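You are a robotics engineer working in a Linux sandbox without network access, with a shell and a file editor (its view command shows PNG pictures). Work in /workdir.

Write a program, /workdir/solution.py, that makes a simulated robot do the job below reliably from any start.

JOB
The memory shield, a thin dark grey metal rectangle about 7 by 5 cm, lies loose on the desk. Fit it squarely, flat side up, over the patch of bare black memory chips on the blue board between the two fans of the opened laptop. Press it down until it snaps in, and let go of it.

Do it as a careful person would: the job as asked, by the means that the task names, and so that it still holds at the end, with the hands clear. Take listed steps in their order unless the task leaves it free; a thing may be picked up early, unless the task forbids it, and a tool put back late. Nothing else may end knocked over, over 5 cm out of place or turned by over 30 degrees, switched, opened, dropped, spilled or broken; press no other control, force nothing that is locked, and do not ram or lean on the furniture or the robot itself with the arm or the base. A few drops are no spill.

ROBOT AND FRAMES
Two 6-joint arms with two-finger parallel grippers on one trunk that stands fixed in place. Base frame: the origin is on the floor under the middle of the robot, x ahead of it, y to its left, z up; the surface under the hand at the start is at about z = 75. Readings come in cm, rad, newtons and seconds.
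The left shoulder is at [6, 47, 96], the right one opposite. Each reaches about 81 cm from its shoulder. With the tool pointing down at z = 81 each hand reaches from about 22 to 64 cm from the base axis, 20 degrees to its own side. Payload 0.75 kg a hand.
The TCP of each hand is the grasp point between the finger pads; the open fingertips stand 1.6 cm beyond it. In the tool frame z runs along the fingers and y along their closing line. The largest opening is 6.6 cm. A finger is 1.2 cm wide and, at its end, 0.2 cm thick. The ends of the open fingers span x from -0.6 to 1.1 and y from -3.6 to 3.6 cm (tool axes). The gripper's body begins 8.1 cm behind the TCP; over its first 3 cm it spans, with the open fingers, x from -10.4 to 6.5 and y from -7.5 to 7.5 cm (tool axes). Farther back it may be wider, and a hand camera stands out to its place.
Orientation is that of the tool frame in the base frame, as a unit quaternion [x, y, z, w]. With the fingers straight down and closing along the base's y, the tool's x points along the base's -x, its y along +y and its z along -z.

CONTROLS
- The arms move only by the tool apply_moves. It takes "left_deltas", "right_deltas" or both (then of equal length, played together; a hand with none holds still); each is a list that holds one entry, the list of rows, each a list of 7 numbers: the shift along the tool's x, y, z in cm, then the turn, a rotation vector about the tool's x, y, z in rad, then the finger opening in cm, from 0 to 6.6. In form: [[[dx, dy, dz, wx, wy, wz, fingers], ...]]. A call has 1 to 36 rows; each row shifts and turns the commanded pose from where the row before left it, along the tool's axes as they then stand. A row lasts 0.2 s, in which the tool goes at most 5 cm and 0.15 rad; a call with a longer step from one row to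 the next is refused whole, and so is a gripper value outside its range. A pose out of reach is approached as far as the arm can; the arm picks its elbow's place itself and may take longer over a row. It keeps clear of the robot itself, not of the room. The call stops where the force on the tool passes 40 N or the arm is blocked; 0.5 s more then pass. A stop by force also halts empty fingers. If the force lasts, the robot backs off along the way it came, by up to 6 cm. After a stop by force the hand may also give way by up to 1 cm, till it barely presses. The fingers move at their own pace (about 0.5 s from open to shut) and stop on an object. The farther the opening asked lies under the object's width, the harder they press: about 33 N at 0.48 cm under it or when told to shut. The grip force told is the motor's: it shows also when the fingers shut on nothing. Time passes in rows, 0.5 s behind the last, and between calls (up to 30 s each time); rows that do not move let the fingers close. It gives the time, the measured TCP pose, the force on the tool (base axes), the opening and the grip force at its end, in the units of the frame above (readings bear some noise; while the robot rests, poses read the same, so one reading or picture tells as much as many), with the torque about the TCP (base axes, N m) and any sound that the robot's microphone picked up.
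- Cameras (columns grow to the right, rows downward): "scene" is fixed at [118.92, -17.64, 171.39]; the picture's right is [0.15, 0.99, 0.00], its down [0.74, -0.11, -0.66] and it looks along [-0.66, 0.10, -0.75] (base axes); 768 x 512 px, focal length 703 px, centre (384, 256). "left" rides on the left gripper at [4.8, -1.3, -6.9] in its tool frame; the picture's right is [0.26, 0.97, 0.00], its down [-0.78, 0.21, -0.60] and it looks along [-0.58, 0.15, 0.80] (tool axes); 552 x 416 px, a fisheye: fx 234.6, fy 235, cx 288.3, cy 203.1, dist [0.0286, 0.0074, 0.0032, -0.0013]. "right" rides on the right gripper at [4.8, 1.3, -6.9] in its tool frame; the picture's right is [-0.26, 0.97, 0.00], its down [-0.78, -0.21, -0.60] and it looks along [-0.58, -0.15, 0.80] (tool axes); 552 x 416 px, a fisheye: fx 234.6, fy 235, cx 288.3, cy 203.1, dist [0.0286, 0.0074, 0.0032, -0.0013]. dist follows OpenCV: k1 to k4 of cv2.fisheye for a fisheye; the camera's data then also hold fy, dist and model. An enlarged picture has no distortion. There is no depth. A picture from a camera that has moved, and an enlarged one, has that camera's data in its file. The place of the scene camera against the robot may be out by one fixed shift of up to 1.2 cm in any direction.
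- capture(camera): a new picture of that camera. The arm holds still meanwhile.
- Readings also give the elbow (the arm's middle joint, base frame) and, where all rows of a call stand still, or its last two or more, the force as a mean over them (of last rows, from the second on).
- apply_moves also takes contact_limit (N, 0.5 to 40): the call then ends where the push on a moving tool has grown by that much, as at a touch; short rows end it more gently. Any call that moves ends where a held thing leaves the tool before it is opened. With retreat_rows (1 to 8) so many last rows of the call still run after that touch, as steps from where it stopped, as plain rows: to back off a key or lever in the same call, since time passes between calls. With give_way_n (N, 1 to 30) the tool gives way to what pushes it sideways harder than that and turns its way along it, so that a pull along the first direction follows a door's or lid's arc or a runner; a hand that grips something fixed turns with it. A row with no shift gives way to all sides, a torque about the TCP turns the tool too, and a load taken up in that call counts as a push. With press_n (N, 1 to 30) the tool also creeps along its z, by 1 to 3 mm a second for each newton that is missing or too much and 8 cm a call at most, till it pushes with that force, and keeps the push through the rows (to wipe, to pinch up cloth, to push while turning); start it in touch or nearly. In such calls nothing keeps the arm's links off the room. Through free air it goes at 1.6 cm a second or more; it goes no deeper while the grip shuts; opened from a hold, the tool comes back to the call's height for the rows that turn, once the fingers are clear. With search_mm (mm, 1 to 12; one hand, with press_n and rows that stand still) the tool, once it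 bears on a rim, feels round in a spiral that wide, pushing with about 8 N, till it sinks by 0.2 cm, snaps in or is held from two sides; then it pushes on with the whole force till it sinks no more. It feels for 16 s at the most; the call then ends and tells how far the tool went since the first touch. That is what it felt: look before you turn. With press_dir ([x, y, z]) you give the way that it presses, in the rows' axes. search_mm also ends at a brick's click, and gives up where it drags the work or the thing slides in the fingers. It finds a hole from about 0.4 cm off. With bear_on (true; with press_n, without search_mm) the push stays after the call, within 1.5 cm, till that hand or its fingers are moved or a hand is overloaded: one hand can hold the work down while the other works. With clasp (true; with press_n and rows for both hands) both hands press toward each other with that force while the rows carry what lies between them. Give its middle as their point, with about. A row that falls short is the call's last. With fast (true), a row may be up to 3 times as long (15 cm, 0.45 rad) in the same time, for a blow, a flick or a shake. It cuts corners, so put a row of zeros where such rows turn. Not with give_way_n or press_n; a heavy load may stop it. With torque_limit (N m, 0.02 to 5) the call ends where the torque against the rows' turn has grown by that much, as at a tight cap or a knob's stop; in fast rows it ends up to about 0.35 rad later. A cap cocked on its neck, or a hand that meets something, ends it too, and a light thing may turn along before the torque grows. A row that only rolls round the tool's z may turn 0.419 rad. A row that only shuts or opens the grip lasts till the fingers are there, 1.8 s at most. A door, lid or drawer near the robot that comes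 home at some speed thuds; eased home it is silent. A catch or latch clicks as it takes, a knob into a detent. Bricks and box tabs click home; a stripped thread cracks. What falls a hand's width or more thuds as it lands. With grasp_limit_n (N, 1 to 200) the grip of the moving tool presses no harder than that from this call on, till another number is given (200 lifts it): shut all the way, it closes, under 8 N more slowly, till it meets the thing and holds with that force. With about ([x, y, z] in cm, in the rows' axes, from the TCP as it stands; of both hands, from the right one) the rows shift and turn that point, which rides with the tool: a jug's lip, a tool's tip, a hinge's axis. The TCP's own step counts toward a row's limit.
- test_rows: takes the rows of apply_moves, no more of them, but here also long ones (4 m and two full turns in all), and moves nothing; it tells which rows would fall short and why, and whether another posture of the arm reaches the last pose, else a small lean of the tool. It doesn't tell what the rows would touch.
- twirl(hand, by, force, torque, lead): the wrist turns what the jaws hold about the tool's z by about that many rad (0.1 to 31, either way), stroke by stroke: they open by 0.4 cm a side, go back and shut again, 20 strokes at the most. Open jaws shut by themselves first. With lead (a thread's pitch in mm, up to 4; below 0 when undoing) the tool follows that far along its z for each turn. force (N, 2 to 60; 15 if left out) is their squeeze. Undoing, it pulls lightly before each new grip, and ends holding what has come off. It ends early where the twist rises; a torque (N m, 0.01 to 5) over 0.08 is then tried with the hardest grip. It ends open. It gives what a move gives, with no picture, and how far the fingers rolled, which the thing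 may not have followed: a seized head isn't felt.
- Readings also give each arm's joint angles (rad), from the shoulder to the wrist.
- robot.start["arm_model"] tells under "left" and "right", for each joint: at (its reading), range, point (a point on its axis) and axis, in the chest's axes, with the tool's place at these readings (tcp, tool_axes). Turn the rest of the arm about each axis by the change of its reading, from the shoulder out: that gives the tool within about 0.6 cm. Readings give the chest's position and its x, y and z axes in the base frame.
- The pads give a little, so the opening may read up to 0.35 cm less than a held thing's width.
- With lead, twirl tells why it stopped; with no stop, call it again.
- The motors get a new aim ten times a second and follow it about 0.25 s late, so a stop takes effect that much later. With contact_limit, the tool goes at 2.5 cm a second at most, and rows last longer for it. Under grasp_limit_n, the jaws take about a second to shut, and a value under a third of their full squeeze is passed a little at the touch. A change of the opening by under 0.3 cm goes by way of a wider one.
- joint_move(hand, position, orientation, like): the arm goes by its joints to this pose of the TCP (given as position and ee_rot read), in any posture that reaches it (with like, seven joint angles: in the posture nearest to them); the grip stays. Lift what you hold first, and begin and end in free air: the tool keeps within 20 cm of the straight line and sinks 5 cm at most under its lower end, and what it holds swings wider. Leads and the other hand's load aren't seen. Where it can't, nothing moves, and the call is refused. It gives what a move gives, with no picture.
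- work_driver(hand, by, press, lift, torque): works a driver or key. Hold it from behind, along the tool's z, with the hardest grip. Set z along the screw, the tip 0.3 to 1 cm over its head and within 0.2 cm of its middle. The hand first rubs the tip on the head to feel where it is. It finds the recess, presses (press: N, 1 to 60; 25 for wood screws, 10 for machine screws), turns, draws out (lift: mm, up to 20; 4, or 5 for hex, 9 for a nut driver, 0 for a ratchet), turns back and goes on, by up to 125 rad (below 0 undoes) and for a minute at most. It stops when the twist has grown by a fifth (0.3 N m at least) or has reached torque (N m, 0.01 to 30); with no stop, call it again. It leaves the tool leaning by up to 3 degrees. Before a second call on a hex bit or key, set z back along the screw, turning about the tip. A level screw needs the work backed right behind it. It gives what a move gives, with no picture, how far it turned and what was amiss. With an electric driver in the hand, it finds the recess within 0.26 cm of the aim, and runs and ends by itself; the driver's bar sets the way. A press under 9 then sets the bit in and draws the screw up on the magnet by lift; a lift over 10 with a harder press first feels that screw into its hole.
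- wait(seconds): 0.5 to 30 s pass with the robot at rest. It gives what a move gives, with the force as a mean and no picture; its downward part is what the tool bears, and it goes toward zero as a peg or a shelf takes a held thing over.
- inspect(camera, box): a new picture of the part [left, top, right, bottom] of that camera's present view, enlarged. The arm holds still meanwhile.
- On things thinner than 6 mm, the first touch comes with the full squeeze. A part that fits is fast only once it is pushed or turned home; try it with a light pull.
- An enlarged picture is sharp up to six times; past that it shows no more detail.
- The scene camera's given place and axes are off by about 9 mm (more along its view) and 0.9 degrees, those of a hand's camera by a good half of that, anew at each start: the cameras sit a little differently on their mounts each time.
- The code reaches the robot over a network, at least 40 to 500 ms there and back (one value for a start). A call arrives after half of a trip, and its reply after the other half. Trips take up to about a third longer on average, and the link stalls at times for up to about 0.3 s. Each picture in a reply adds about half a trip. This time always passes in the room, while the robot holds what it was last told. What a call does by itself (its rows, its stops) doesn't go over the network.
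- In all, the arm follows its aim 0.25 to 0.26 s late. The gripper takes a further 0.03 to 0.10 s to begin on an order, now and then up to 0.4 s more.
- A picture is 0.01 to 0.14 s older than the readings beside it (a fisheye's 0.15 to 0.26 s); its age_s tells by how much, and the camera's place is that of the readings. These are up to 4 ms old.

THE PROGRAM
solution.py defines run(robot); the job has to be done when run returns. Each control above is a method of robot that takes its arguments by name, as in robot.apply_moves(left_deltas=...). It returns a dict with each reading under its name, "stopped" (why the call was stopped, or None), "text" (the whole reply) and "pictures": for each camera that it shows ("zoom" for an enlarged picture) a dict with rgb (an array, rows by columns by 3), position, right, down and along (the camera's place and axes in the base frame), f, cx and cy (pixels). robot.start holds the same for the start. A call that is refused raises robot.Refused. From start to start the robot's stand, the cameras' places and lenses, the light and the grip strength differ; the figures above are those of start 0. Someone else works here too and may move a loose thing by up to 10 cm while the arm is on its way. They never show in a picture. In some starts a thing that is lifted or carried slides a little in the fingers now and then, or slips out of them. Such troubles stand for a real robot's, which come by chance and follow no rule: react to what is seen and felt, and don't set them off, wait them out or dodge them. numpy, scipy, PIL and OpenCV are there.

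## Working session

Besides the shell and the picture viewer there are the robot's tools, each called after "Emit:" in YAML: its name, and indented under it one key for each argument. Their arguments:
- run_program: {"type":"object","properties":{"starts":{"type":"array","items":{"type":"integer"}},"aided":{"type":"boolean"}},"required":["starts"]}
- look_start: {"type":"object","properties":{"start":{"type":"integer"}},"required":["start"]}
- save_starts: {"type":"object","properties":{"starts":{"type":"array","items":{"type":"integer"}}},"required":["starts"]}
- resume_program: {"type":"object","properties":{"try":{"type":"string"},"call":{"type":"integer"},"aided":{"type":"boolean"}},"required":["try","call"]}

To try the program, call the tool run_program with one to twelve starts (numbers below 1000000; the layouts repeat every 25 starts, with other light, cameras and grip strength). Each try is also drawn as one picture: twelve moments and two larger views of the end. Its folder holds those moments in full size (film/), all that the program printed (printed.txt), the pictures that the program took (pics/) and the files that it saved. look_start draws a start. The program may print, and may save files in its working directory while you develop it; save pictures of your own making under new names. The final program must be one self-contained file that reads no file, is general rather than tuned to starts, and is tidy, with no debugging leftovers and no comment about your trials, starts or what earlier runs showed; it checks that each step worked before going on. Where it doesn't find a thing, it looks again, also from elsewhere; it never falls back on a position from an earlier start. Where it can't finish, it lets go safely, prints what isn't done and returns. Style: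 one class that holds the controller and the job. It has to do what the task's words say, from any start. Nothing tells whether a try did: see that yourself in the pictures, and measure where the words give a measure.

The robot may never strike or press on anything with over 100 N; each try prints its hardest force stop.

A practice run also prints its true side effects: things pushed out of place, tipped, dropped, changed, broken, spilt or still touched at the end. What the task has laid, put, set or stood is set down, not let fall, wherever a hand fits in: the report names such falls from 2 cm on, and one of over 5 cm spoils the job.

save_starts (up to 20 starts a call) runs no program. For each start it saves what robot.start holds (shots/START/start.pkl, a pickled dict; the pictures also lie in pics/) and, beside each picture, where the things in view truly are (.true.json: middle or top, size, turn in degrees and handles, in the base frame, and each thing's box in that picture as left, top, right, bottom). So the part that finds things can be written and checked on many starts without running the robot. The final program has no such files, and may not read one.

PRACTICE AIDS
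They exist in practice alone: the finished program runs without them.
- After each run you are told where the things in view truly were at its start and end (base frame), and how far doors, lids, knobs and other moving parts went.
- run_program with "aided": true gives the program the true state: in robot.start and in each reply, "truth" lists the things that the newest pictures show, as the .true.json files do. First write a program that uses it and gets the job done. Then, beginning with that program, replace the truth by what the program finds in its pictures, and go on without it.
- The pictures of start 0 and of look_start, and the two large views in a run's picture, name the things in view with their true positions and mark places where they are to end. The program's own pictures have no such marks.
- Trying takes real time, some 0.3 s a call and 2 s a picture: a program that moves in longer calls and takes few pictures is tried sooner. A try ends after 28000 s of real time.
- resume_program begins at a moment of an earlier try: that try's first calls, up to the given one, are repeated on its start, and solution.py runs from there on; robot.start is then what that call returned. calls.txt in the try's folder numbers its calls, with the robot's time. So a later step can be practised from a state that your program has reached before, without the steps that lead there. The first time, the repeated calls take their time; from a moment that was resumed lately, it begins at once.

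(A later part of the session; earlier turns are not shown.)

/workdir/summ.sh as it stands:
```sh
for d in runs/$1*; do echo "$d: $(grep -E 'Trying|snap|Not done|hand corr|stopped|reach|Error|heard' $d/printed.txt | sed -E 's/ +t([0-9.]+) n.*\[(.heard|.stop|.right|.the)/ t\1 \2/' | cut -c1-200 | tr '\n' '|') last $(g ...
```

Emit:
run_program:
  starts: [7,8,9,10,11,12,13,14]

```text
start 7: the program ran to its end; ended at 116 s after 87 calls; force stops 0; side effects: none; picture: runs/017_start7/film.png
truly, at the start (base frame, cm): opened laptop middle [46.9, -2.0, 76.1], turned 90.0 degrees; left laptop fan middle [40.1, -10.8, 76.4], turned to -0.0 degrees (shut 0.0, open 360.0); wireless card middle [44.1, -11.7, 76.2], turned 90.0 degrees; opened laptop's lid middle [47.0, -2.0, 75.2], turned to -0.0 degrees (shut 0.0, open 130.0); memory shield middle [30.0, -2.0, 75.2], turned -90.0 degrees; right laptop fan middle [40.0, 10.7, 76.4], turned to -0.0 degrees (shut 0.0, open 360.0); touchpad module middle [53.8, -0.1, 76.0], turned 90.0 degrees; laptop battery middle [34.7, -39.4, 75.3], turned -166.0 degrees; grey parts tray middle [64.4, -34.5, 75.9], turned -90.0 degrees; drive's plug middle [39.7, -47.1, 75.4], turned -180.0 degrees; precision screwdriver middle [70.0, -6.5, 75.9], turned -90.0 degrees; drive lead middle [50.1, -47.2, 75.4]; USB cable middle [53.7, -47.2, 76.8]; screwdriver's swivel cap middle [70.0, 0.8, 75.9], turned to -0.0 degrees (shut 0.0, open 360.0); USB plug middle [64.7, -41.6, 75.3], turned -8.0 degrees; adapter's barrel plug middle [45.3, -53.1, 78.5], turned 0.0 degrees
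truly, at the end (base frame, cm): opened laptop middle [46.9, -2.0, 76.1], turned 90.0 degrees; left laptop fan middle [40.1, -10.8, 76.4], turned to -0.0 degrees (shut 0.0, open 360.0); wireless card middle [44.1, -11.7, 76.2], turned 90.0 degrees; memory shield middle [38.7, -1.0, 76.3], turned -90.0 degrees; opened laptop's lid middle [47.0, -2.0, 75.2], turned to -0.0 degrees (shut 0.0, open 130.0); tiny screw middle [50.3, -4.4, 75.9], turned 90.0 degrees; right laptop fan middle [40.0, 10.7, 76.4], turned to -0.0 degrees (shut 0.0, open 360.0); tiny screw middle [50.3, 4.3, 75.9], turned 90.0 degrees; touchpad module middle [53.9, -0.1, 76.0], turned 90.0 degrees; tiny screw middle [57.4, -4.4, 75.9], turned 90.0 degrees; laptop battery middle [34.7, -39.4, 75.3], turned -166.0 degrees; drive's plug middle [39.7, -47.1, 75.4], turned -180.0 degrees; precision screwdriver middle [70.0, -6.5, 75.9], turned -90.0 degrees; screwdriver's swivel cap middle [70.0, 0.8, 75.9], turned to -0.0 degrees (shut 0.0, open 360.0); grey parts tray middle [64.4, -34.5, 75.9], turned -90.0 degrees; drive lead middle [50.1, -47.2, 75.4]
truly, parts that move: left laptop fan turns from 0 (shut) to 360 (open) degrees: -0 at the start, -0 to -0 on the way, -0 at the end; opened laptop's lid turns from 0 (shut) to 130 (open) degrees: -0 at the start, -0 to -0 on the way, -0 at the end; right laptop fan turns from 0 (shut) to 360 (open) degrees: -0 at the start, -0 to -0 on the way, -0 at the end; screwdriver's swivel cap turns from 0 (shut) to 360 (open) degrees: -0 at the start, -0 to -0 on the way, -0 at the end; tweezers leaf turns from 0 (shut) to 4 (open) degrees: -0 at the start, -0 to -0 on the way, -0 at the end
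                                                                                                                                                                                                                                                                                                                                                                                                                                                                                                                                                                                                                                                                                                                                                                                                                                                                                                                                                                                                                                                                                                                                                                                                                                                                                                                                                                                                                                                                                                                                                                                                                                                                                                                                                                                                                                                                                                                                                                                                                                                                                                                                                                                                                                                                                                                                                                                                                                                                                                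                                                                                                end

start 8: the program ran to its end; ended at 115 s after 68 calls; force stops 0; side effects: none; picture: runs/017_start8/film.png
truly, at the start (base frame, cm): opened laptop middle [51.9, -2.0, 76.1], turned 90.0 degrees; right laptop fan middle [45.0, 10.7, 76.4], turned to -0.0 degrees (shut 0.0, open 360.0); left laptop fan middle [45.1, -10.8, 76.4], turned to -0.0 degrees (shut 0.0, open 360.0); memory shield middle [35.0, -2.0, 75.2], turned -90.0 degrees; wireless card middle [49.1, -11.7, 76.2], turned 90.0 degrees; opened laptop's lid middle [52.0, -2.0, 75.2], turned to -0.0 degrees (shut 0.0, open 130.0); laptop battery middle [39.7, -39.4, 75.3], turned -166.0 degrees; touchpad module middle [58.8, -0.1, 76.0], turned 90.0 degrees; drive's plug middle [44.7, -47.1, 75.4], turned -180.0 degrees; drive lead middle [55.1, -47.2, 75.4]; USB cable middle [58.7, -47.2, 76.8]; adapter's barrel plug middle [50.3, -53.1, 78.5], turned 0.0 degrees; grey parts tray middle [69.4, -34.5, 75.9], turned -90.0 degrees
truly, at the end (base frame, cm): opened laptop middle [51.9, -2.0, 76.1], turned 90.0 degrees; left laptop fan middle [45.1, -10.8, 76.4], turned to 0.0 degrees (shut 0.0, open 360.0); memory shield middle [43.7, -1.0, 76.3], turned -89.0 degrees; wireless card middle [49.1, -11.7, 76.2], turned 90.0 degrees; opened laptop's lid middle [52.0, -2.0, 75.2], turned to -0.0 degrees (shut 0.0, open 130.0); tiny screw middle [55.3, -4.4, 75.9], turned 90.0 degrees; right laptop fan middle [45.0, 10.7, 76.4], turned to 0.0 degrees (shut 0.0, open 360.0); tiny screw middle [55.3, 4.3, 75.9], turned 90.0 degrees; touchpad module middle [58.9, -0.1, 76.0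], turned 90.0 degrees; tiny screw middle [62.4, -4.4, 75.9], turned 90.0 degrees; laptop battery middle [39.7, -39.4, 75.3], turned -166.0 degrees; drive's plug middle [44.7, -47.1, 75.4], turned -180.0 degrees; precision screwdriver middle [75.0, -6.5, 75.9], turned -90.0 degrees; screwdriver's swivel cap middle [75.0, 0.7, 75.9], turned to -0.0 degrees (shut 0.0, open 360.0); drive lead middle [55.1, -47.2, 75.4]; USB cable middle [58.7, -47.2, 76.8]
truly, parts that move: right laptop fan turns from 0 (shut) to 360 (open) degrees: -0 at the start, -0 to -0 on the way, 0 at the end; left laptop fan turns from 0 (shut) to 360 (open) degrees: -0 at the start, -0 to -0 on the way, 0 at the end; opened laptop's lid turns from 0 (shut) to 130 (open) degrees: -0 at the start, -0 to -0 on the way, -0 at the end; screwdriver's swivel cap turns from 0 (shut) to 360 (open) degrees: -0 at the start, -0 to -0 on the way, -0 at the end
                                                                                                                                                                                                                                                                                                                                                                                                                                                                                                                                                                                                                                                                                                                                                                                                                                                                                                                                                                                                                                                                                                                                                                                                                                                                                                                                                                                                                                                                                                                   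                                                                                                                                                                                                                                                                                                                                                                                                                                                                                                                                                                                                                                                                                                                                                                                                                                                                                                                                                                                                                                                                             end

start 9: the program ran to its end; ended at 89 s after 67 calls; force stops 0; side effects: none; picture: runs/017_start9/film.png
truly, at the start (base frame, cm): opened laptop middle [56.9, -7.0, 76.1], turned 90.0 degrees; right laptop fan middle [50.0, 5.7, 76.4], turned to -0.0 degrees (shut 0.0, open 360.0); left laptop fan middle [50.1, -15.8, 76.4], turned to -0.0 degrees (shut 0.0, open 360.0); wireless card middle [54.1, -16.7, 76.2], turned 90.0 degrees; laptop battery middle [44.7, -44.4, 75.3], turned -166.0 degrees; memory shield middle [40.0, -7.0, 75.2], turned -90.0 degrees; opened laptop's lid middle [57.0, -7.0, 75.2], turned to -0.0 degrees (shut 0.0, open 130.0); drive's plug middle [49.7, -52.1, 75.4], turned -180.0 degrees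; touchpad module middle [63.8, -5.1, 76.0], turned 90.0 degrees; drive lead middle [60.1, -52.2, 75.4]; USB cable middle [63.7, -52.3, 76.8]; adapter's barrel plug middle [55.3, -58.1, 78.5], turned 0.0 degrees; grey parts tray middle [74.4, -39.5, 75.9], turned -90.0 degrees; adapter lead middle [44.6, -63.7, 78.5]; USB plug middle [74.7, -46.6, 75.3], turned -8.0 degrees; portable hard drive middle [73.5, -51.4, 76.1], turned -91.0 degrees
truly, at the end (base frame, cm): opened laptop middle [56.9, -7.0, 76.1], turned 90.0 degrees; left laptop fan middle [50.1, -15.8, 76.4], turned to 0.0 degrees (shut 0.0, open 360.0); wireless card middle [54.1, -16.7, 76.2], turned 90.0 degrees; memory shield middle [48.7, -6.0, 76.3], turned -90.0 degrees; opened laptop's lid middle [57.0, -7.0, 75.2], turned to -0.0 degrees (shut 0.0, open 130.0); tiny screw middle [60.3, -9.4, 75.9], turned 90.0 degrees; right laptop fan middle [50.0, 5.7, 76.4], turned to 0.0 degrees (shut 0.0, open 360.0); tiny screw middle [60.3, -0.7, 75.9], turned 90.0 degrees; touchpad module middle [63.8, -5.1, 76.0], turned 90.0 degrees; tiny screw middle [67.4, -9.4, 75.9], turned 90.0 degrees; laptop battery middle [44.7, -44.4, 75.3], turned -166.0 degrees; drive's plug middle [49.7, -52.1, 75.4], turned -180.0 degrees; precision screwdriver middle [80.0, -11.5, 75.9], turned -90.0 degrees; screwdriver's swivel cap middle [80.0, -4.3, 75.9], turned to -0.0 degrees (shut 0.0, open 360.0); grey parts tray middle [74.4, -39.5, 75.9], turned -90.0 degrees; drive lead middle [60.1, -52.2, 75.4]
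truly, parts that move: right laptop fan turns from 0 (shut) to 360 (open) degrees: -0 at the start, -0 to -0 on the way, 0 at the end; left laptop fan turns from 0 (shut) to 360 (open) degrees: -0 at the start, -0 to -0 on the way, 0 at the end; opened laptop's lid turns from 0 (shut) to 130 (open) degrees: -0 at the start, -0 to -0 on the way, -0 at the end; screwdriver's swivel cap turns from 0 (shut) to 360 (open) degrees: -0 at the start, -0 to -0 on the way, -0 at the end; tweezers leaf turns from 0 (shut) to 4 (open) degrees: -0 at the start, -0 to -0 on the way, -0 at the end
                                                                                                                                                                                                                                                                                                                                                                                                                                                                                                                                                                                                                                                                                                                                                                                                                                                                                                                                                                                                                                                                                                                                                                                                                                                                                                                                                                                                                                                                                                                                                                                                                                                                                                                                                                                                                                                                                 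                                                                                                                                                                                                                                                                                                                                                                                                                                                                                                                                                                                                                                                                                                               end

start 10: the program ran to its end; ended at 97 s after 65 calls; force stops 0; side effects: none; picture: runs/017_start10/film.png
truly, at the start (base frame, cm): opened laptop middle [46.9, -2.0, 76.1], turned 90.0 degrees; right laptop fan middle [40.0, 10.7, 76.4], turned to -0.0 degrees (shut 0.0, open 360.0); left laptop fan middle [40.1, -10.8, 76.4], turned to -0.0 degrees (shut 0.0, open 360.0); wireless card middle [44.1, -11.7, 76.2], turned 90.0 degrees; memory shield middle [30.0, -2.0, 75.2], turned -90.0 degrees; opened laptop's lid middle [47.0, -2.0, 75.2], turned to -0.0 degrees (shut 0.0, open 130.0); touchpad module middle [53.8, -0.1, 76.0], turned 90.0 degrees; laptop battery middle [34.7, -39.4, 75.3], turned -166.0 degrees; drive's plug middle [39.7, -47.1, 75.4], turned -180.0 degrees; drive lead middle [50.1, -47.2, 75.4]; grey parts tray middle [64.4, -34.5, 75.9], turned -90.0 degrees; USB cable middle [53.7, -47.2, 76.8]; adapter's barrel plug middle [45.3, -53.1, 78.5], turned 0.0 degrees; hinge cover middle [67.3, 18.5, 75.3], turned -85.0 degrees; USB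 plug middle [64.7, -41.6, 75.3], turned -8.0 degrees; precision screwdriver middle [70.0, -6.5, 75.9], turned -90.0 degrees
truly, at the end (base frame, cm): opened laptop middle [46.9, -2.0, 76.1], turned 90.0 degrees; left laptop fan middle [40.1, -10.8, 76.4], turned to -0.0 degrees (shut 0.0, open 360.0); memory shield middle [38.7, -1.0, 76.3], turned -90.0 degrees; wireless card middle [44.1, -11.7, 76.2], turned 90.0 degrees; opened laptop's lid middle [47.0, -2.0, 75.2], turned to -0.0 degrees (shut 0.0, open 130.0); tiny screw middle [50.3, -4.4, 75.9], turned 90.0 degrees; right laptop fan middle [40.0, 10.7, 76.4], turned to -0.0 degrees (shut 0.0, open 360.0); touchpad module middle [53.9, -0.1, 76.0], turned 90.0 degrees; tiny screw middle [57.4, -4.4, 75.9], turned 90.0 degrees; laptop battery middle [34.7, -39.4, 75.3], turned -166.0 degrees; drive's plug middle [39.7, -47.1, 75.4], turned -180.0 degrees; precision screwdriver middle [70.0, -6.5, 75.9], turned -90.0 degrees; grey parts tray middle [64.4, -34.5, 75.9], turned -90.0 degrees; drive lead middle [50.1, -47.2, 75.4]; USB cable middle [53.7, -47.2, 76.8]
truly, parts that move: right laptop fan turns from 0 (shut) to 360 (open) degrees: -0 at the start, -0 to -0 on the way, -0 at the end; left laptop fan turns from 0 (shut) to 360 (open) degrees: -0 at the start, -0 to -0 on the way, -0 at the end; opened laptop's lid turns from 0 (shut) to 130 (open) degrees: -0 at the start, -0 to -0 on the way, -0 at the end
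                                                                                                                                                                                                                                                                                                                                                                                                                                                                                                                                                                                                                                                                                                                                                                                                                                                                                                                                                                                                                                                                                                                                                                                                                                                                                                                                                                                                                                                                                                                                                                                                                                                                                                                                                                                                                                                                                                                                                                                                                                                                                                                                                                                                                                                                                                                                                                                                                                                                                                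                                                                                                end

start 11: the program ran to its end; ended at 91 s after 64 calls; force stops 0; side effects: none; picture: runs/017_start11/film.png
truly, at the start (base frame, cm): opened laptop middle [51.9, -2.0, 76.1], turned 90.0 degrees; left laptop fan middle [45.1, -10.8, 76.4], turned to -0.0 degrees (shut 0.0, open 360.0); right laptop fan middle [45.0, 10.7, 76.4], turned to -0.0 degrees (shut 0.0, open 360.0); memory shield middle [35.0, -2.0, 75.2], turned -90.0 degrees; wireless card middle [49.1, -11.7, 76.2], turned 90.0 degrees; opened laptop's lid middle [52.0, -2.0, 75.2], turned to -0.0 degrees (shut 0.0, open 130.0); laptop battery middle [39.7, -39.4, 75.3], turned -166.0 degrees; touchpad module middle [58.8, -0.1, 76.0], turned 90.0 degrees; drive's plug middle [44.7, -47.1, 75.4], turned -180.0 degrees
truly, at the end (base frame, cm): opened laptop middle [51.9, -2.0, 76.1], turned 90.0 degrees; left laptop fan middle [45.1, -10.8, 76.4], turned to 0.0 degrees (shut 0.0, open 360.0); wireless card middle [49.1, -11.7, 76.2], turned 90.0 degrees; memory shield middle [43.7, -1.0, 76.3], turned -90.0 degrees; opened laptop's lid middle [52.0, -2.0, 75.2], turned to -0.0 degrees (shut 0.0, open 130.0); tiny screw middle [55.3, -4.4, 75.9], turned 90.0 degrees; right laptop fan middle [45.0, 10.7, 76.4], turned to 0.0 degrees (shut 0.0, open 360.0); touchpad module middle [58.9, -0.1, 76.0], turned 90.0 degrees; tiny screw middle [62.4, -4.4, 75.9], turned 90.0 degrees; laptop battery middle [39.7, -39.4, 75.3], turned -166.0 degrees; drive's plug middle [44.7, -47.1, 75.4], turned -180.0 degrees; precision screwdriver middle [75.0, -6.5, 75.9], turned -90.0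 degrees; grey parts tray middle [69.4, -34.5, 75.9], turned -90.0 degrees; drive lead middle [55.1, -47.2, 75.4]; USB cable middle [58.7, -47.2, 76.8]; adapter's barrel plug middle [50.4, -53.1, 78.5], turned 0.0 degrees
truly, parts that move: left laptop fan turns from 0 (shut) to 360 (open) degrees: -0 at the start, -0 to -0 on the way, 0 at the end; right laptop fan turns from 0 (shut) to 360 (open) degrees: -0 at the start, -0 to -0 on the way, 0 at the end; opened laptop's lid turns from 0 (shut) to 130 (open) degrees: -0 at the start, -0 to -0 on the way, -0 at the end
                                                                                                                                                                                                                                                                                                                                                                                                                                                                                                                                                                                                                                                                                                                                                                                                                                                                                                                                                                                                                                                                                                                                                                                                                                                                                                                                                                                                                                                                                                                                                                                                                                                                                                                                                                                                                                                                                        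                                                                                                                                                                                                                                                                                                                                                                                                                                                                                                                                                                                                                                                                                                        end

start 12: the program ran to its end; ended at 100 s after 59 calls; force stops 0; side effects: none; picture: runs/017_start12/film.png
truly, at the start (base frame, cm): opened laptop middle [51.9, -2.0, 76.1], turned 90.0 degrees; left laptop fan middle [45.1, -10.8, 76.4], turned to -0.0 degrees (shut 0.0, open 360.0); wireless card middle [49.1, -11.7, 76.2], turned 90.0 degrees; memory shield middle [35.0, -2.0, 75.2], turned -90.0 degrees; right laptop fan middle [45.0, 10.7, 76.4], turned to -0.0 degrees (shut 0.0, open 360.0); laptop battery middle [39.7, -39.4, 75.3], turned -166.0 degrees; opened laptop's lid middle [52.0, -2.0, 75.2], turned to -0.0 degrees (shut 0.0, open 130.0); touchpad module middle [58.8, -0.1, 76.0], turned 90.0 degrees; drive's plug middle [44.7, -47.1, 75.4], turned -180.0 degrees; drive lead middle [55.1, -47.2, 75.4]; adapter's barrel plug middle [50.3, -53.1, 78.5], turned 0.0 degrees; USB cable middle [58.7, -47.2, 76.8]; grey parts tray middle [69.4, -34.5, 75.9], turned -90.0 degrees; adapter lead middle [39.6, -58.7, 78.5]
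truly, at the end (base frame, cm): opened laptop middle [51.9, -2.0, 76.1], turned 90.0 degrees; left laptop fan middle [45.1, -10.8, 76.4], turned to 0.0 degrees (shut 0.0, open 360.0); wireless card middle [49.1, -11.7, 76.2], turned 90.0 degrees; memory shield middle [43.7, -1.0, 76.3], turned -90.0 degrees; opened laptop's lid middle [52.0, -2.0, 75.2], turned to -0.0 degrees (shut 0.0, open 130.0); tiny screw middle [55.3, -4.4, 75.9], turned 90.0 degrees; right laptop fan middle [45.0, 10.7, 76.4], turned to 0.0 degrees (shut 0.0, open 360.0); tiny screw middle [55.3, 4.3, 75.9], turned 90.0 degrees; touchpad module middle [58.9, -0.1, 76.0], turned 90.0 degrees; tiny screw middle [62.4, -4.4, 75.9], turned 90.0 degrees; laptop battery middle [39.7, -39.4, 75.3], turned -166.0 degrees; drive's plug middle [44.7, -47.1, 75.4], turned -180.0 degrees; precision screwdriver middle [75.0, -6.5, 75.9], turned -90.0 degrees; grey parts tray middle [69.4, -34.5, 75.9], turned -90.0 degrees; drive lead middle [55.1, -47.2, 75.4]; USB cable middle [58.7, -47.2, 76.8]
truly, parts that move: left laptop fan turns from 0 (shut) to 360 (open) degrees: -0 at the start, -0 to -0 on the way, 0 at the end; right laptop fan turns from 0 (shut) to 360 (open) degrees: -0 at the start, -0 to -0 on the way, 0 at the end; opened laptop's lid turns from 0 (shut) to 130 (open) degrees: -0 at the start, -0 to -0 on the way, -0 at the end
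                                                                                                                                                                                                                                                                                                                                                                                                                                                                                                                                                                                                                                                                                                                                                                                                                                                                                                                                                                                                                                                                                                                                                                                                                                                                                                                                                                                                                                                                                                                                                                                                                                                                                                                                                                                                                                                                                                                                                                                                                                                                                                                                                                                                                                                                                                                                                                                                                                                                                                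                                                                                                end

start 13: the program ran to its end; ended at 111 s after 80 calls; force stops 0; side effects: none; picture: runs/017_start13/film.png
truly, at the start (base frame, cm): opened laptop middle [51.9, -2.0, 76.1], turned 90.0 degrees; left laptop fan middle [45.1, -10.8, 76.4], turned to -0.0 degrees (shut 0.0, open 360.0); wireless card middle [49.1, -11.7, 76.2], turned 90.0 degrees; right laptop fan middle [45.0, 10.7, 76.4], turned to -0.0 degrees (shut 0.0, open 360.0); memory shield middle [35.0, -2.0, 75.2], turned -90.0 degrees; opened laptop's lid middle [52.0, -2.0, 75.2], turned to -0.0 degrees (shut 0.0, open 130.0); laptop battery middle [39.7, -39.4, 75.3], turned -166.0 degrees; touchpad module middle [58.8, -0.1, 76.0], turned 90.0 degrees; drive's plug middle [44.7, -47.1, 75.4], turned -180.0 degrees; grey parts tray middle [69.4, -34.5, 75.9], turned -90.0 degrees; drive lead middle [55.1, -47.2, 75.4]; USB cable middle [58.7, -47.2, 76.8]; adapter's barrel plug middle [50.3, -53.1, 78.5], turned 0.0 degrees; precision screwdriver middle [75.0, -6.5, 75.9], turned -90.0 degrees; USB plug middle [69.7, -41.6, 75.3], turned -8.0 degrees; screwdriver's swivel cap middle [75.0, 0.7, 75.9], turned to -0.0 degrees (shut 0.0, open 360.0)
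truly, at the end (base frame, cm): opened laptop middle [51.9, -2.0, 76.1], turned 90.0 degrees; left laptop fan middle [45.1, -10.8, 76.4], turned to 0.0 degrees (shut 0.0, open 360.0); wireless card middle [49.1, -11.7, 76.2], turned 90.0 degrees; memory shield middle [43.7, -1.0, 76.3], turned -90.0 degrees; opened laptop's lid middle [52.0, -2.0, 75.2], turned to -0.0 degrees (shut 0.0, open 130.0); tiny screw middle [55.3, -4.4, 75.9], turned 90.0 degrees; right laptop fan middle [45.0, 10.7, 76.4], turned to 0.0 degrees (shut 0.0, open 360.0); touchpad module middle [58.9, -0.1, 76.0], turned 90.0 degrees; tiny screw middle [62.4, -4.4, 75.9], turned 90.0 degrees; laptop battery middle [39.7, -39.4, 75.3], turned -166.0 degrees; drive's plug middle [44.7, -47.1, 75.4], turned -180.0 degrees; precision screwdriver middle [75.0, -6.5, 75.9], turned -90.0 degrees; screwdriver's swivel cap middle [75.0, 0.7, 75.9], turned to -0.0 degrees (shut 0.0, open 360.0); grey parts tray middle [69.4, -34.5, 75.9], turned -90.0 degrees; drive lead middle [55.1, -47.2, 75.4]; USB cable middle [58.7, -47.2, 76.8]
truly, parts that move: left laptop fan turns from 0 (shut) to 360 (open) degrees: -0 at the start, -0 to -0 on the way, 0 at the end; right laptop fan turns from 0 (shut) to 360 (open) degrees: -0 at the start, -0 to -0 on the way, 0 at the end; opened laptop's lid turns from 0 (shut) to 130 (open) degrees: -0 at the start, -0 to -0 on the way, -0 at the end; screwdriver's swivel cap turns from 0 (shut) to 360 (open) degrees: -0 at the start, -0 to -0 on the way, -0 at the end; tweezers leaf turns from 0 (shut) to 4 (open) degrees: -0 at the start, -0 to -0 on the way, -0 at the end
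                                                                                                                                                                                                                                                                                                                                                                                                                                                                                                                                                                                                                                                                                                                                                                                                                                                                                                                                                                                                                                                                                                                                                                                                                                                                                                                                                                                                                                                                                                                                                                                                                                                                                                                                                                                                                                                                                                                                                                                                                                                                                                                                                                                                                                                                                                                                                                                                                                                                                                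                                                                                                end

start 14: the program ran to its end; ended at 109 s after 66 calls; force stops 0; side effects: none; picture: runs/017_start14/film.png
truly, at the start (base frame, cm): opened laptop middle [51.9, -2.0, 76.1], turned 90.0 degrees; right laptop fan middle [45.0, 10.7, 76.4], turned to -0.0 degrees (shut 0.0, open 360.0); left laptop fan middle [45.1, -10.8, 76.4], turned to -0.0 degrees (shut 0.0, open 360.0); wireless card middle [49.1, -11.7, 76.2], turned 90.0 degrees; memory shield middle [35.0, -2.0, 75.2], turned -90.0 degrees; opened laptop's lid middle [52.0, -2.0, 75.2], turned to -0.0 degrees (shut 0.0, open 130.0); touchpad module middle [58.8, -0.1, 76.0], turned 90.0 degrees; laptop battery middle [39.7, -39.4, 75.3], turned -166.0 degrees; drive's plug middle [44.7, -47.1, 75.4], turned -180.0 degrees; hinge cover middle [72.3, 18.5, 75.3], turned -85.0 degrees; screwdriver's swivel cap middle [75.0, 0.7, 75.9], turned to -0.0 degrees (shut 0.0, open 360.0); grey parts tray middle [69.4, -34.5, 75.9], turned -90.0 degrees; drive lead middle [55.1, -47.2, 75.4]; precision screwdriver middle [75.0, -6.5, 75.9], turned -90.0 degrees; USB cable middle [58.7, -47.2, 76.8]; adapter's barrel plug middle [50.3, -53.1, 78.5], turned 0.0 degrees
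truly, at the end (base frame, cm): opened laptop middle [51.9, -2.0, 76.1], turned 90.0 degrees; left laptop fan middle [45.1, -10.8, 76.4], turned to 0.0 degrees (shut 0.0, open 360.0); memory shield middle [43.7, -1.0, 76.3], turned -90.0 degrees; wireless card middle [49.1, -11.7, 76.2], turned 90.0 degrees; opened laptop's lid middle [52.0, -2.0, 75.2], turned to -0.0 degrees (shut 0.0, open 130.0); tiny screw middle [55.3, -4.4, 75.9], turned 90.0 degrees; right laptop fan middle [45.0, 10.7, 76.4], turned to 0.0 degrees (shut 0.0, open 360.0); touchpad module middle [58.9, -0.1, 76.0], turned 90.0 degrees; tiny screw middle [62.4, -4.4, 75.9], turned 90.0 degrees; laptop battery middle [39.7, -39.4, 75.3], turned -166.0 degrees; drive's plug middle [44.7, -47.1, 75.4], turned -180.0 degrees; precision screwdriver middle [75.0, -6.5, 75.9], turned -90.0 degrees; screwdriver's swivel cap middle [75.0, 0.7, 75.9], turned to -0.0 degrees (shut 0.0, open 360.0); grey parts tray middle [69.4, -34.5, 75.9], turned -90.0 degrees; drive lead middle [55.1, -47.2, 75.4]; USB cable middle [58.7, -47.2, 76.8]
truly, parts that move: right laptop fan turns from 0 (shut) to 360 (open) degrees: -0 at the start, -0 to -0 on the way, 0 at the end; left laptop fan turns from 0 (shut) to 360 (open) degrees: -0 at the start, -0 to -0 on the way, 0 at the end; opened laptop's lid turns from 0 (shut) to 130 (open) degrees: -0 at the start, -0 to -0 on the way, -0 at the end; screwdriver's swivel cap turns from 0 (shut) to 360 (open) degrees: -0 at the start, -0 to -0 on the way, -0 at the end; tweezers leaf turns from 0 (shut) to 4 (open) degrees: -0 at the start, -0 to -0 on the way, -0 at the end
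                                                                                                                                                                                                                                                                                                                                                                                                                                                                                                                                                                                                                                                                                                                                                                                                                                                                                                                                                                                                                                                                                                                                                                                                                                                                                                                                                                                                                                                                                                                                                                                                                                                                                                                                                                                                                                                                                                                                                                                                                                                                                                                                                                                                                                                                                                                                                                                                                                                                                                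                                                                                                end
```

```bash
cd /workdir; bash summ.sh 017
```

```text
runs/017_start10:   hand corr [ 0.12 -0.    0.64][ 0. -0.  0.]| t82.5 'heard: snap']|The shield is snapped in over the memory chips.| last  [0.01 0.02 0.5 ][0.1 0.  0.1] tips/shield  lay-steps 3
runs/017_start11:   hand corr [-0.05 -0.    0.18][ 0. -0.  0.]| t77.4 'heard: snap']|The shield is snapped in over the memory chips.| last  [0.01 0.03 0.51][ 0.1  0.1 -0.1] tips/shie lay-steps 3
runs/017_start12:   hand corr [ 0.48 -0.   -0.57][ 0. -0.  0.]| t84.3 'heard: snap']|The shield is snapped in over the memory chips.| last  [0.01 0.02 0.53][ 0.   0.  -0.3] tips/shie lay-steps 2
runs/017_start13:   hand corr [ 0.26 -0.    0.06][ 0. -0.  0.]| t96.3 'heard: snap']|The shield is snapped in over the memory chips.| last  [0.01 0.02 0.51][ 0.1 -0.   0.1] tips/shie lay-steps 11
runs/017_start14:   hand corr [0.54 0.   0.52][ 0. -0.  0.]| t91.3 'heard: snap']|The shield is snapped in over the memory chips.| last  [0.   0.02 0.49][0.1 0.  0.1] tips/shield  lay-steps 3
runs/017_start7:   hand corr [-0.16 -0.    0.92][ 0. -0.  0.]| t101.5 'heard: snap']|The shield is snapped in over the memory chips.| last  [0.02 0.04 0.53][ 0.1 -0.   0.4] tips/shie lay-steps 13
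runs/017_start8:   hand corr [-0.29  0.   -0.5 ][ 0. -0.  0.]| t98.7 'heard: snap']|The shield is snapped in over the memory chips.| last  [0.01 0.02 0.53][ 0.1 -0.   0.7] tips/shie lay-steps 6
runs/017_start9:   hand corr [ 0.05 -0.   -0.66][ 0. -0.  0.]| t75.0 'heard: snap']|The shield is snapped in over the memory chips.| last  [0.01 0.02 0.52][ 0.1 -0.   0.6] tips/shie lay-steps 6
```

```bash
cd /workdir && ls && wc -l vis.py main.py dev.py && cat main.py
```

```text
an_ramp.py
ba.py
base.py
cams.pkl
cams2.pkl
cams3.pkl
ctl.py
ctl2.py
dev.py
frame.py
frame2.py
good1.py
kin.py
lp.py
main.py
main1.py
mont.py
mvfit.py
ortho.py
pics
r1.py
r2.py
r3.py
r4.py
r5.py
runs
sfm.py
sfm0.pkl
sfm1.pkl
sheet.py
shots
solution.py
start0
summ.sh
t_b.py
t_f.py
t_seat.py
t_sh.py
tab.py
v
vis.py
vis_old.py
  262 vis.py
  364 main.py
   55 dev.py
  681 total


LEAN = np.radians(10)
HAND = pose((0.3, 0, 1.65)) @ inv(pose(turn=(LEAN, 0, 0)) @ pose(turn=(0, 0, -np.pi / 2)) @ pose(turn=(0, np.pi, 0)))
JOINTS = [0, 1, 3, 4, 5, 6]
SHOULDER_SLACK = 0.06
SEATED = pose((0, 0, 0.47))
RIM_HEIGHT = 0.5
WIDE, ASTRIDE, GRIP, RELEASE, PRESS = 6.6, 5.8, 3.2, 4.6, 2.2
DOWN = np.array([0, 0, -1, 0, 0, 0.0])


def above(frame, height):
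    return frame @ pose((0, 0, height))


def line(start, end, step=2.5):
    """Poses from one to another, eased at both ends."""
    turn, shift = turn_of(inv(start) @ end), end[:3, 3] - start[:3, 3]
    count = int(np.ceil(1.6 * max(np.linalg.norm(shift) / step, np.linalg.norm(turn) / 0.13, 0.1)))
    shares = (1 - np.cos(np.pi * np.arange(1, count + 1) / count)) / 2
    return [pose(shift * share) @ start @ pose(turn=turn * share) for share in shares]


def rows_through(aims, opening):
    steps = [inv(a) @ b for a, b in zip(aims, aims[1:])]
    return [[*map(float, step[:3, 3]), *map(float, turn_of(step)), opening] for step in steps]


class Trouble(Exception):
    """A step did not work."""


class ShieldFitter:
    def __init__(self, robot):
        self.robot = robot
        self.state = robot.start
        self.arm = {key: np.array(value, float) for key, value in robot.start["arm_model"]["right"].items()}
        self.chest = pose(robot.start["chest position"])
        self.lens = robot.start["pictures"]["right"]
        self.mount = inv(self.tool()) @ camera_pose(self.lens)
        self.hand = HAND
        self.aim = self.tool()
        self.opening = WIDE
        self.seat = self.patches = self.shield = self.held = self.picked_at = None
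        self.snapped = False

    # Arm

    def tool(self, side="right"):
        return pose(self.state[side + "_position"], Rotation.from_quat(self.state[side + "_ee_rot"]).as_rotvec())

    def tips(self):
        return self.tool() @ self.hand

    def joints(self):
        return np.array(self.state["right_joint angles"])[JOINTS]

    def kinematics(self, joints):
        """The fingertips' pose at these joint angles, and the twist that each joint gives them."""
        frame, hinges = self.chest, []
        for axis, point, angle in zip(self.arm["axis"][JOINTS], self.arm["point"][JOINTS], joints - self.arm["at"][JOINTS]):
            hinges.append((frame[:3, :3] @ axis, apply(frame, point)))
            frame = frame @ pose(point, axis * angle) @ pose(-point)
        tips = frame @ pose(self.arm["tcp"], Rotation.from_matrix(self.arm["tool_axes"].T).as_rotvec()) @ self.hand
        return tips, np.array([np.r_[np.cross(axis, tips[:3, 3] - point), axis] for axis, point in hinges]).T

    def joints_for(self, aim):
        """The joint angles for a tool pose, or None if it is out of reach."""
        goal, joints = aim @ self.hand, self.joints()
        for _ in range(40):
            tips, twists = self.kinematics(joints)
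            miss = np.r_[goal[:3, 3] - tips[:3, 3], turn_of(goal @ inv(tips))]
            if abs(miss).max() < 1e-3:
                return joints
            step = np.linalg.lstsq(twists, miss, rcond=None)[0]
            joints = np.clip(joints + step * min(1, 0.2 / abs(step).max()), *self.arm["range"][JOINTS].T)
        return None

    def play(self, aims, **options):
        """Run through tool poses; tells whether the arm got through without a stop."""
        for first in range(0, len(aims), 36):
            part = aims[first:first + 36]
            self.state = self.robot.apply_moves(right_deltas=[rows_through([self.aim, *part], self.opening)], **options)
            self.snapped |= "snap" in str(self.state.get("heard"))
            if self.state["stopped"] or "out of reach" in self.state["text"]:
                self.aim = self.tool()
                return False
            self.aim = part[-1]
        return True

    def set_fingers(self, opening, **options):
        self.opening = opening
        self.play([self.aim] * 3, **options)

    def twist_to(self, goal, start=None):
        """The shift and turn from the fingertips, or another frame, to a level goal as the camera sees it."""
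        start = self.tips() if start is None else start
        level = Rotation.from_rotvec(np.cross(self.seat[:3, 2], (0, 0, 1)))
        return np.r_[level.apply(goal[:3, 3] - start[:3, 3]), turn_of(goal @ inv(start))]

    def shifted(self, twist):
        tips = self.aim @ self.hand
        return pose(tips[:3, 3] + twist[:3], twist[3:]) @ pose(-tips[:3, 3]) @ self.aim

    def raised(self, aim, angle):
        """A tool pose swung up about the shoulder."""
        shoulder = apply(self.chest, self.arm["point"][1])
        axis = np.cross(aim[:3, 3] - shoulder, (0, 0, 1))
        return pose(shoulder, axis / np.linalg.norm(axis) * angle) @ pose(-shoulder) @ aim

    def travel(self, aim):
        """Move so that the shoulder ends on the sinking side of its friction, where the arm follows finely."""
        start, end = self.joints_for(self.aim), self.joints_for(aim)
        if end is None:
            raise Trouble("a pose is out of reach")
        aims = line(self.aim, aim)
        if start is None or end[1] < start[1] + 0.005:
            aims = [self.raised(step, SHOULDER_SLACK) for step in [self.aim, *aims]]
            aims += line(aims[-1], aim, 1.4)
        if not self.play([*aims, aim]):
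            raise Trouble(f"the arm was stopped ({self.state['stopped']})")

    def go(self, goal, start=None):
        self.travel(self.shifted(self.twist_to(goal, start)))

    def rise(self, height):
        self.travel(self.shifted(-height * DOWN))

    def trim(self, twist):
        """A small correction that spares the elbow and never turns the shoulder back."""
        twists = self.kinematics(self.joints())[1]
        weights = np.array([1, 1, 0.3, 4, 4, 5])
        system = np.r_[twists * weights[:, None], np.diag([1, 1, 5, 1, 1, 0.3])]
        steps = lsq_linear(system, np.r_[twist * weights, np.zeros(6)], bounds=([-1, 0, -1, -1, -1, -1], 1)).x
        aim = self.shifted(twists @ steps)
        return self.play([*line(self.aim, aim, 0.8), aim])

    def bear(self, depth):
        """Lean on what the fingertips touch, from the shoulder, so that they hardly slide."""
        twist = self.kinematics(self.joints())[1][:, 1]
        self.play(line(self.aim, self.shifted(twist * depth / -twist[2]), 0.6))

    def touch_down(self):
        """Sink until the fingertips press on something; gives the aim at which they first touched it."""
        heights, aims = [], []
        for _ in range(22):
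            heights.append(self.tool()[2, 3])
            aims.append(self.aim)
            if len(heights) > 4 and heights[-5] - heights[-1] < 0.15:
                return aims[-5]
            if not self.trim(0.25 * DOWN):
                return self.aim
        raise Trouble("the fingertips felt no surface")

    # Cameras

    def camera(self):
        place = self.tool() @ self.mount
        return dict(self.lens, position=place[:3, 3], right=place[:3, 0], down=place[:3, 1], along=place[:3, 2])

    def capture(self, camera):
        return self.robot.capture(camera=camera)["pictures"][camera]

    def view(self, frame, size):
        """An enlarged picture of a rectangle from the hand's camera."""
        corners = [(i * size[0] / 2, j * size[1] / 2, 0) for i in (-1, 1) for j in (-1, 1)]
        pixels = project(self.camera(), apply(frame, corners))
        half = np.clip(np.ptp(pixels, axis=0).max() / 2, 30, 190)
        middle = np.clip((pixels.min(0) + pixels.max(0)) / 2, half, np.array(self.lens["rgb"].shape[1::-1]) - half)
        box = [int(edge) for edge in (*(middle - half), *(middle + half))]
        return self.robot.inspect(camera="right", box=box)["pictures"]["zoom"]

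    def watch_board(self):
        pic = self.view(self.seat, (8, 11))
        seat, count = fit_board(pic, self.seat, self.patches)
        if count < 12:
            self.patches = None
            raise Trouble("the board is not where it was")
        self.shield, self.seat = seat @ inv(self.seat) @ self.shield, seat
        return pic

    def watch_shield(self, pic, guess, play=(1, 1, 1, 0.1, 0.1, 0.3)):
        for reaches in ((0.25, 0.12), (0.5, 0.25, 0.12), (0.9, 0.4, 0.12)):
            shield, agree = fit_shield(pic, guess, reaches, play)
            if agree.min() > 0.3 and agree.mean() > 0.62:
                self.shield = shield
                return
        raise Trouble("the shield is not where it was")

    def watch_held(self, pic):
        if not 3.5 < self.state["right_grip_width"] < 4.2:
            raise Trouble("the shield is not between the fingers")
        self.watch_shield(pic, self.tips() @ self.held)
        self.held = inv(self.tips()) @ self.shield

    def watch_laid(self):
        """Where the shield lies on the board, in the seat's frame."""
        pic = self.watch_board()
        place = inv(self.seat) @ self.shield
        guess = self.seat @ pose((*place[:2, 3], 0.1), (0, 0, yaw_of(place))) @ SEATED
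        self.watch_shield(pic, guess, (1, 1, 0.1, 1e-3, 1e-3, 0.3))
        return inv(self.seat) @ self.shield

    # Job

    def park_left(self):
        start = self.tool("left")
        end = pose(np.array([28, 30, max(start[2, 3], 100)]) - start[:3, 3]) @ start
        self.state = self.robot.apply_moves(left_deltas=[rows_through([start, *line(start, end, 4)], WIDE)])

    def find_seat(self):
        desk = pose((45, 0, DESK_Z + BOARD_HEIGHT))
        score, guess = search_seat(self.capture("scene"), desk, 25)
        spots = [guess[:2, 3]] * (score > 0.5) + [(38, -8), (45, -20), (32, 4)]
        for spot in spots:
            self.seat = pose((*spot, desk[2, 3]))
            self.go(above(self.seat, 7))
            score, seat = search_seat(self.capture("right"), self.seat, 14)
            if score > 0.45:
                self.seat, agree = fit_seat(self.view(seat, (5, 8)), seat)
                if agree > 0.6:
                    return
        raise Trouble("the memory chips were not found")

    def study_seat(self):
        """Learn the board around the chips from where the camera will be when the shield hides them."""
        self.find_seat()
        for height, size in ((4.5, (6, 9)), (2.5, (10, 13))):
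            self.go(above(self.seat, height))
            pic = self.view(self.seat, size)
            self.seat, agree = fit_seat(pic, self.seat)
            if agree < 0.6:
                raise Trouble("the memory chips were lost from sight")
        self.patches = learn_board(pic, self.seat)

    def find_shield(self):
        spots = [self.seat @ pose((x, y, 0)) for x, y in ((-9, 0), (-9, -12), (-10, 6), (0, 0), (0, -12), (-9, -24))]
        if self.shield is not None:
            spots.insert(0, self.seat @ pose((*(inv(self.seat) @ self.shield)[:2, 3], 0)))
        for spot in spots:
            if self.joints_for(self.shifted(self.twist_to(spot @ pose((0, -2, 10))))) is None:
                continue
            self.rise(max(0, 4 - (inv(self.seat) @ self.tips())[2, 3]))
            self.go(spot @ pose((0, -2, 10)))
            pic = self.capture("right")
            levels = (SHIELD[2] - BOARD_HEIGHT, SEATED[2, 3])
            places = [place for level in levels for place in search_shield(pic, above(spot, level), 16)[:3]]
            for score, place in sorted(places, key=lambda place: -place[0])[:4]:
                shield, agree = fit_shield(self.view(place, (6.5, 9.5)), place)
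                if agree.min() > 0.5 and agree.mean() > 0.75 and abs((inv(place) @ shield)[2, 3]) < 1.5:
                    self.shield = shield
                    return
        raise Trouble("the shield was not found")

    def hover_over_shield(self, heights):
        """Bring the fingertips over the shield's middle in steps, looking again after each."""
        for height in heights:
            both = [self.shield, self.shield @ pose(turn=(0, 0, np.pi))]
            both.sort(key=lambda shield: abs(yaw_of(shield) - 1.0))
            self.shield = both[0]
            twist = self.twist_to(above(self.shield, height))
            self.travel(self.shifted(twist)) if height > 2 else self.trim(twist)
            self.watch_shield(self.view(self.shield, (6.5, 9.5)), self.shield)

    def pick(self):
        self.hover_over_shield((4.5, 2.3))
        self.set_fingers(ASTRIDE)
        self.hover_over_shield((1.5,))
        self.picked_at = self.touch_down()
        self.play([self.raised(self.picked_at, SHOULDER_SLACK / 3)])
        self.watch_shield(self.view(self.shield, (6.5, 9.5)), self.shield)
        depth = -(inv(self.shield) @ self.tips())[2, 3]
        self.set_fingers(GRIP, grasp_limit_n=12)
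        self.held = inv(self.tips()) @ self.shield
        self.held[0, 3] = 0
        self.travel(pose((0, 0, 2.9)) @ self.picked_at)
        self.watch_held(self.view(self.tips() @ self.held, (6.5, 9.5)))
        correction = pose((self.held[0, 3], 0, depth - SHIELD[2]))
        self.hand, self.held = self.hand @ correction, inv(correction) @ self.held

    def lay(self):
        """Centre the shield over the chips with the fingertips just over the laptop's rim, and let go."""
        goal = self.seat @ pose((0.05, 0, 0))
        self.go(above(goal, 2.3), self.shield)
        for _ in range(20):
            self.watch_held(self.watch_board())
            goal = self.seat @ pose((0.05, 0, 0))
            twist = self.twist_to(goal, self.shield)
            corners = apply(inv(self.seat) @ self.shield, [(x, y, -SHIELD[2]) for x in (-2, 2) for y in (-3.5, 3.5)])
            gap = min((inv(self.seat) @ self.tips())[2, 3] - RIM_HEIGHT, corners[:, 2].min())
            if 0.05 < gap < 0.45 and np.hypot(*twist[:2]) < 0.085 and abs(twist[5]) < 0.009:
                break
            twist[2] = -max(0, gap - 0.25) * 0.7
            self.trim(twist) if gap > 0.05 else self.rise(0.8)
        self.set_fingers(RELEASE)
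        self.held = None

    def press(self):
        """Press on the shield's middle; if it lies off its clips, slide it there under the fingertips."""
        self.watch_laid()
        self.rise(0.8)
        self.set_fingers(PRESS)
        for height in (0.8, 0.4):
            self.watch_laid()
            self.trim(self.twist_to(above(self.shield, height)))
        self.touch_down()
        for _ in range(20):
            if self.snapped:
                break
            self.watch_laid()
            twist = self.twist_to(self.seat @ SEATED, self.shield) * (1, 1, 0, 0, 0, 1)
            self.play(line(self.aim, self.shifted(twist * min(1, 0.25 / np.hypot(*twist[:2]))), 0.2))
        if not self.snapped:
            raise Trouble("the shield did not snap in")
        self.bear(0.2)

    def check(self):
        self.rise(3.5)
        self.set_fingers(WIDE)
        place = self.watch_laid()
        if np.hypot(*place[:2, 3]) > 0.1 or place[2, 3] > SEATED[2, 3] + 0.1 or abs(yaw_of(place)) > 0.03:
            self.snapped = False
            raise Trouble("the shield does not sit squarely")

    def let_go(self):
        """Put a held shield back where it was taken from, and lift the hand."""
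        if self.held is not None and self.state["right_grip_width"] > 3.5:
            self.travel(pose((0, 0, 2.9)) @ self.picked_at)
            self.travel(pose((0, 0, 0.8)) @ self.picked_at)
            self.touch_down()
            self.shield = self.tips() @ self.held
            self.set_fingers(RELEASE)
        self.held = None
        self.rise(3)
        self.set_fingers(WIDE)

    def work(self):
        self.park_left()
        for _ in range(6):
            try:
                if self.patches is None:
                    self.study_seat()
                self.find_shield()
                place = inv(self.seat) @ self.shield
                if np.hypot(*place[:2, 3]) > 1.2:
                    self.pick()
                    self.lay()
                else:
                    self.go(above(self.seat, 1.5))
                self.press()
                self.check()
                print("The shield is snapped in over the memory chips.")
                break
            except Trouble as trouble:
                print(f"Trying again: {trouble}.")
                self.let_go()
        else:
            print("Not done: the shield is not snapped in over the memory chips.")
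        self.travel(self.shifted(np.array([-6, -10, 10, 0, 0, 0])))


def run(robot):
    ShieldFitter(robot).work()
```

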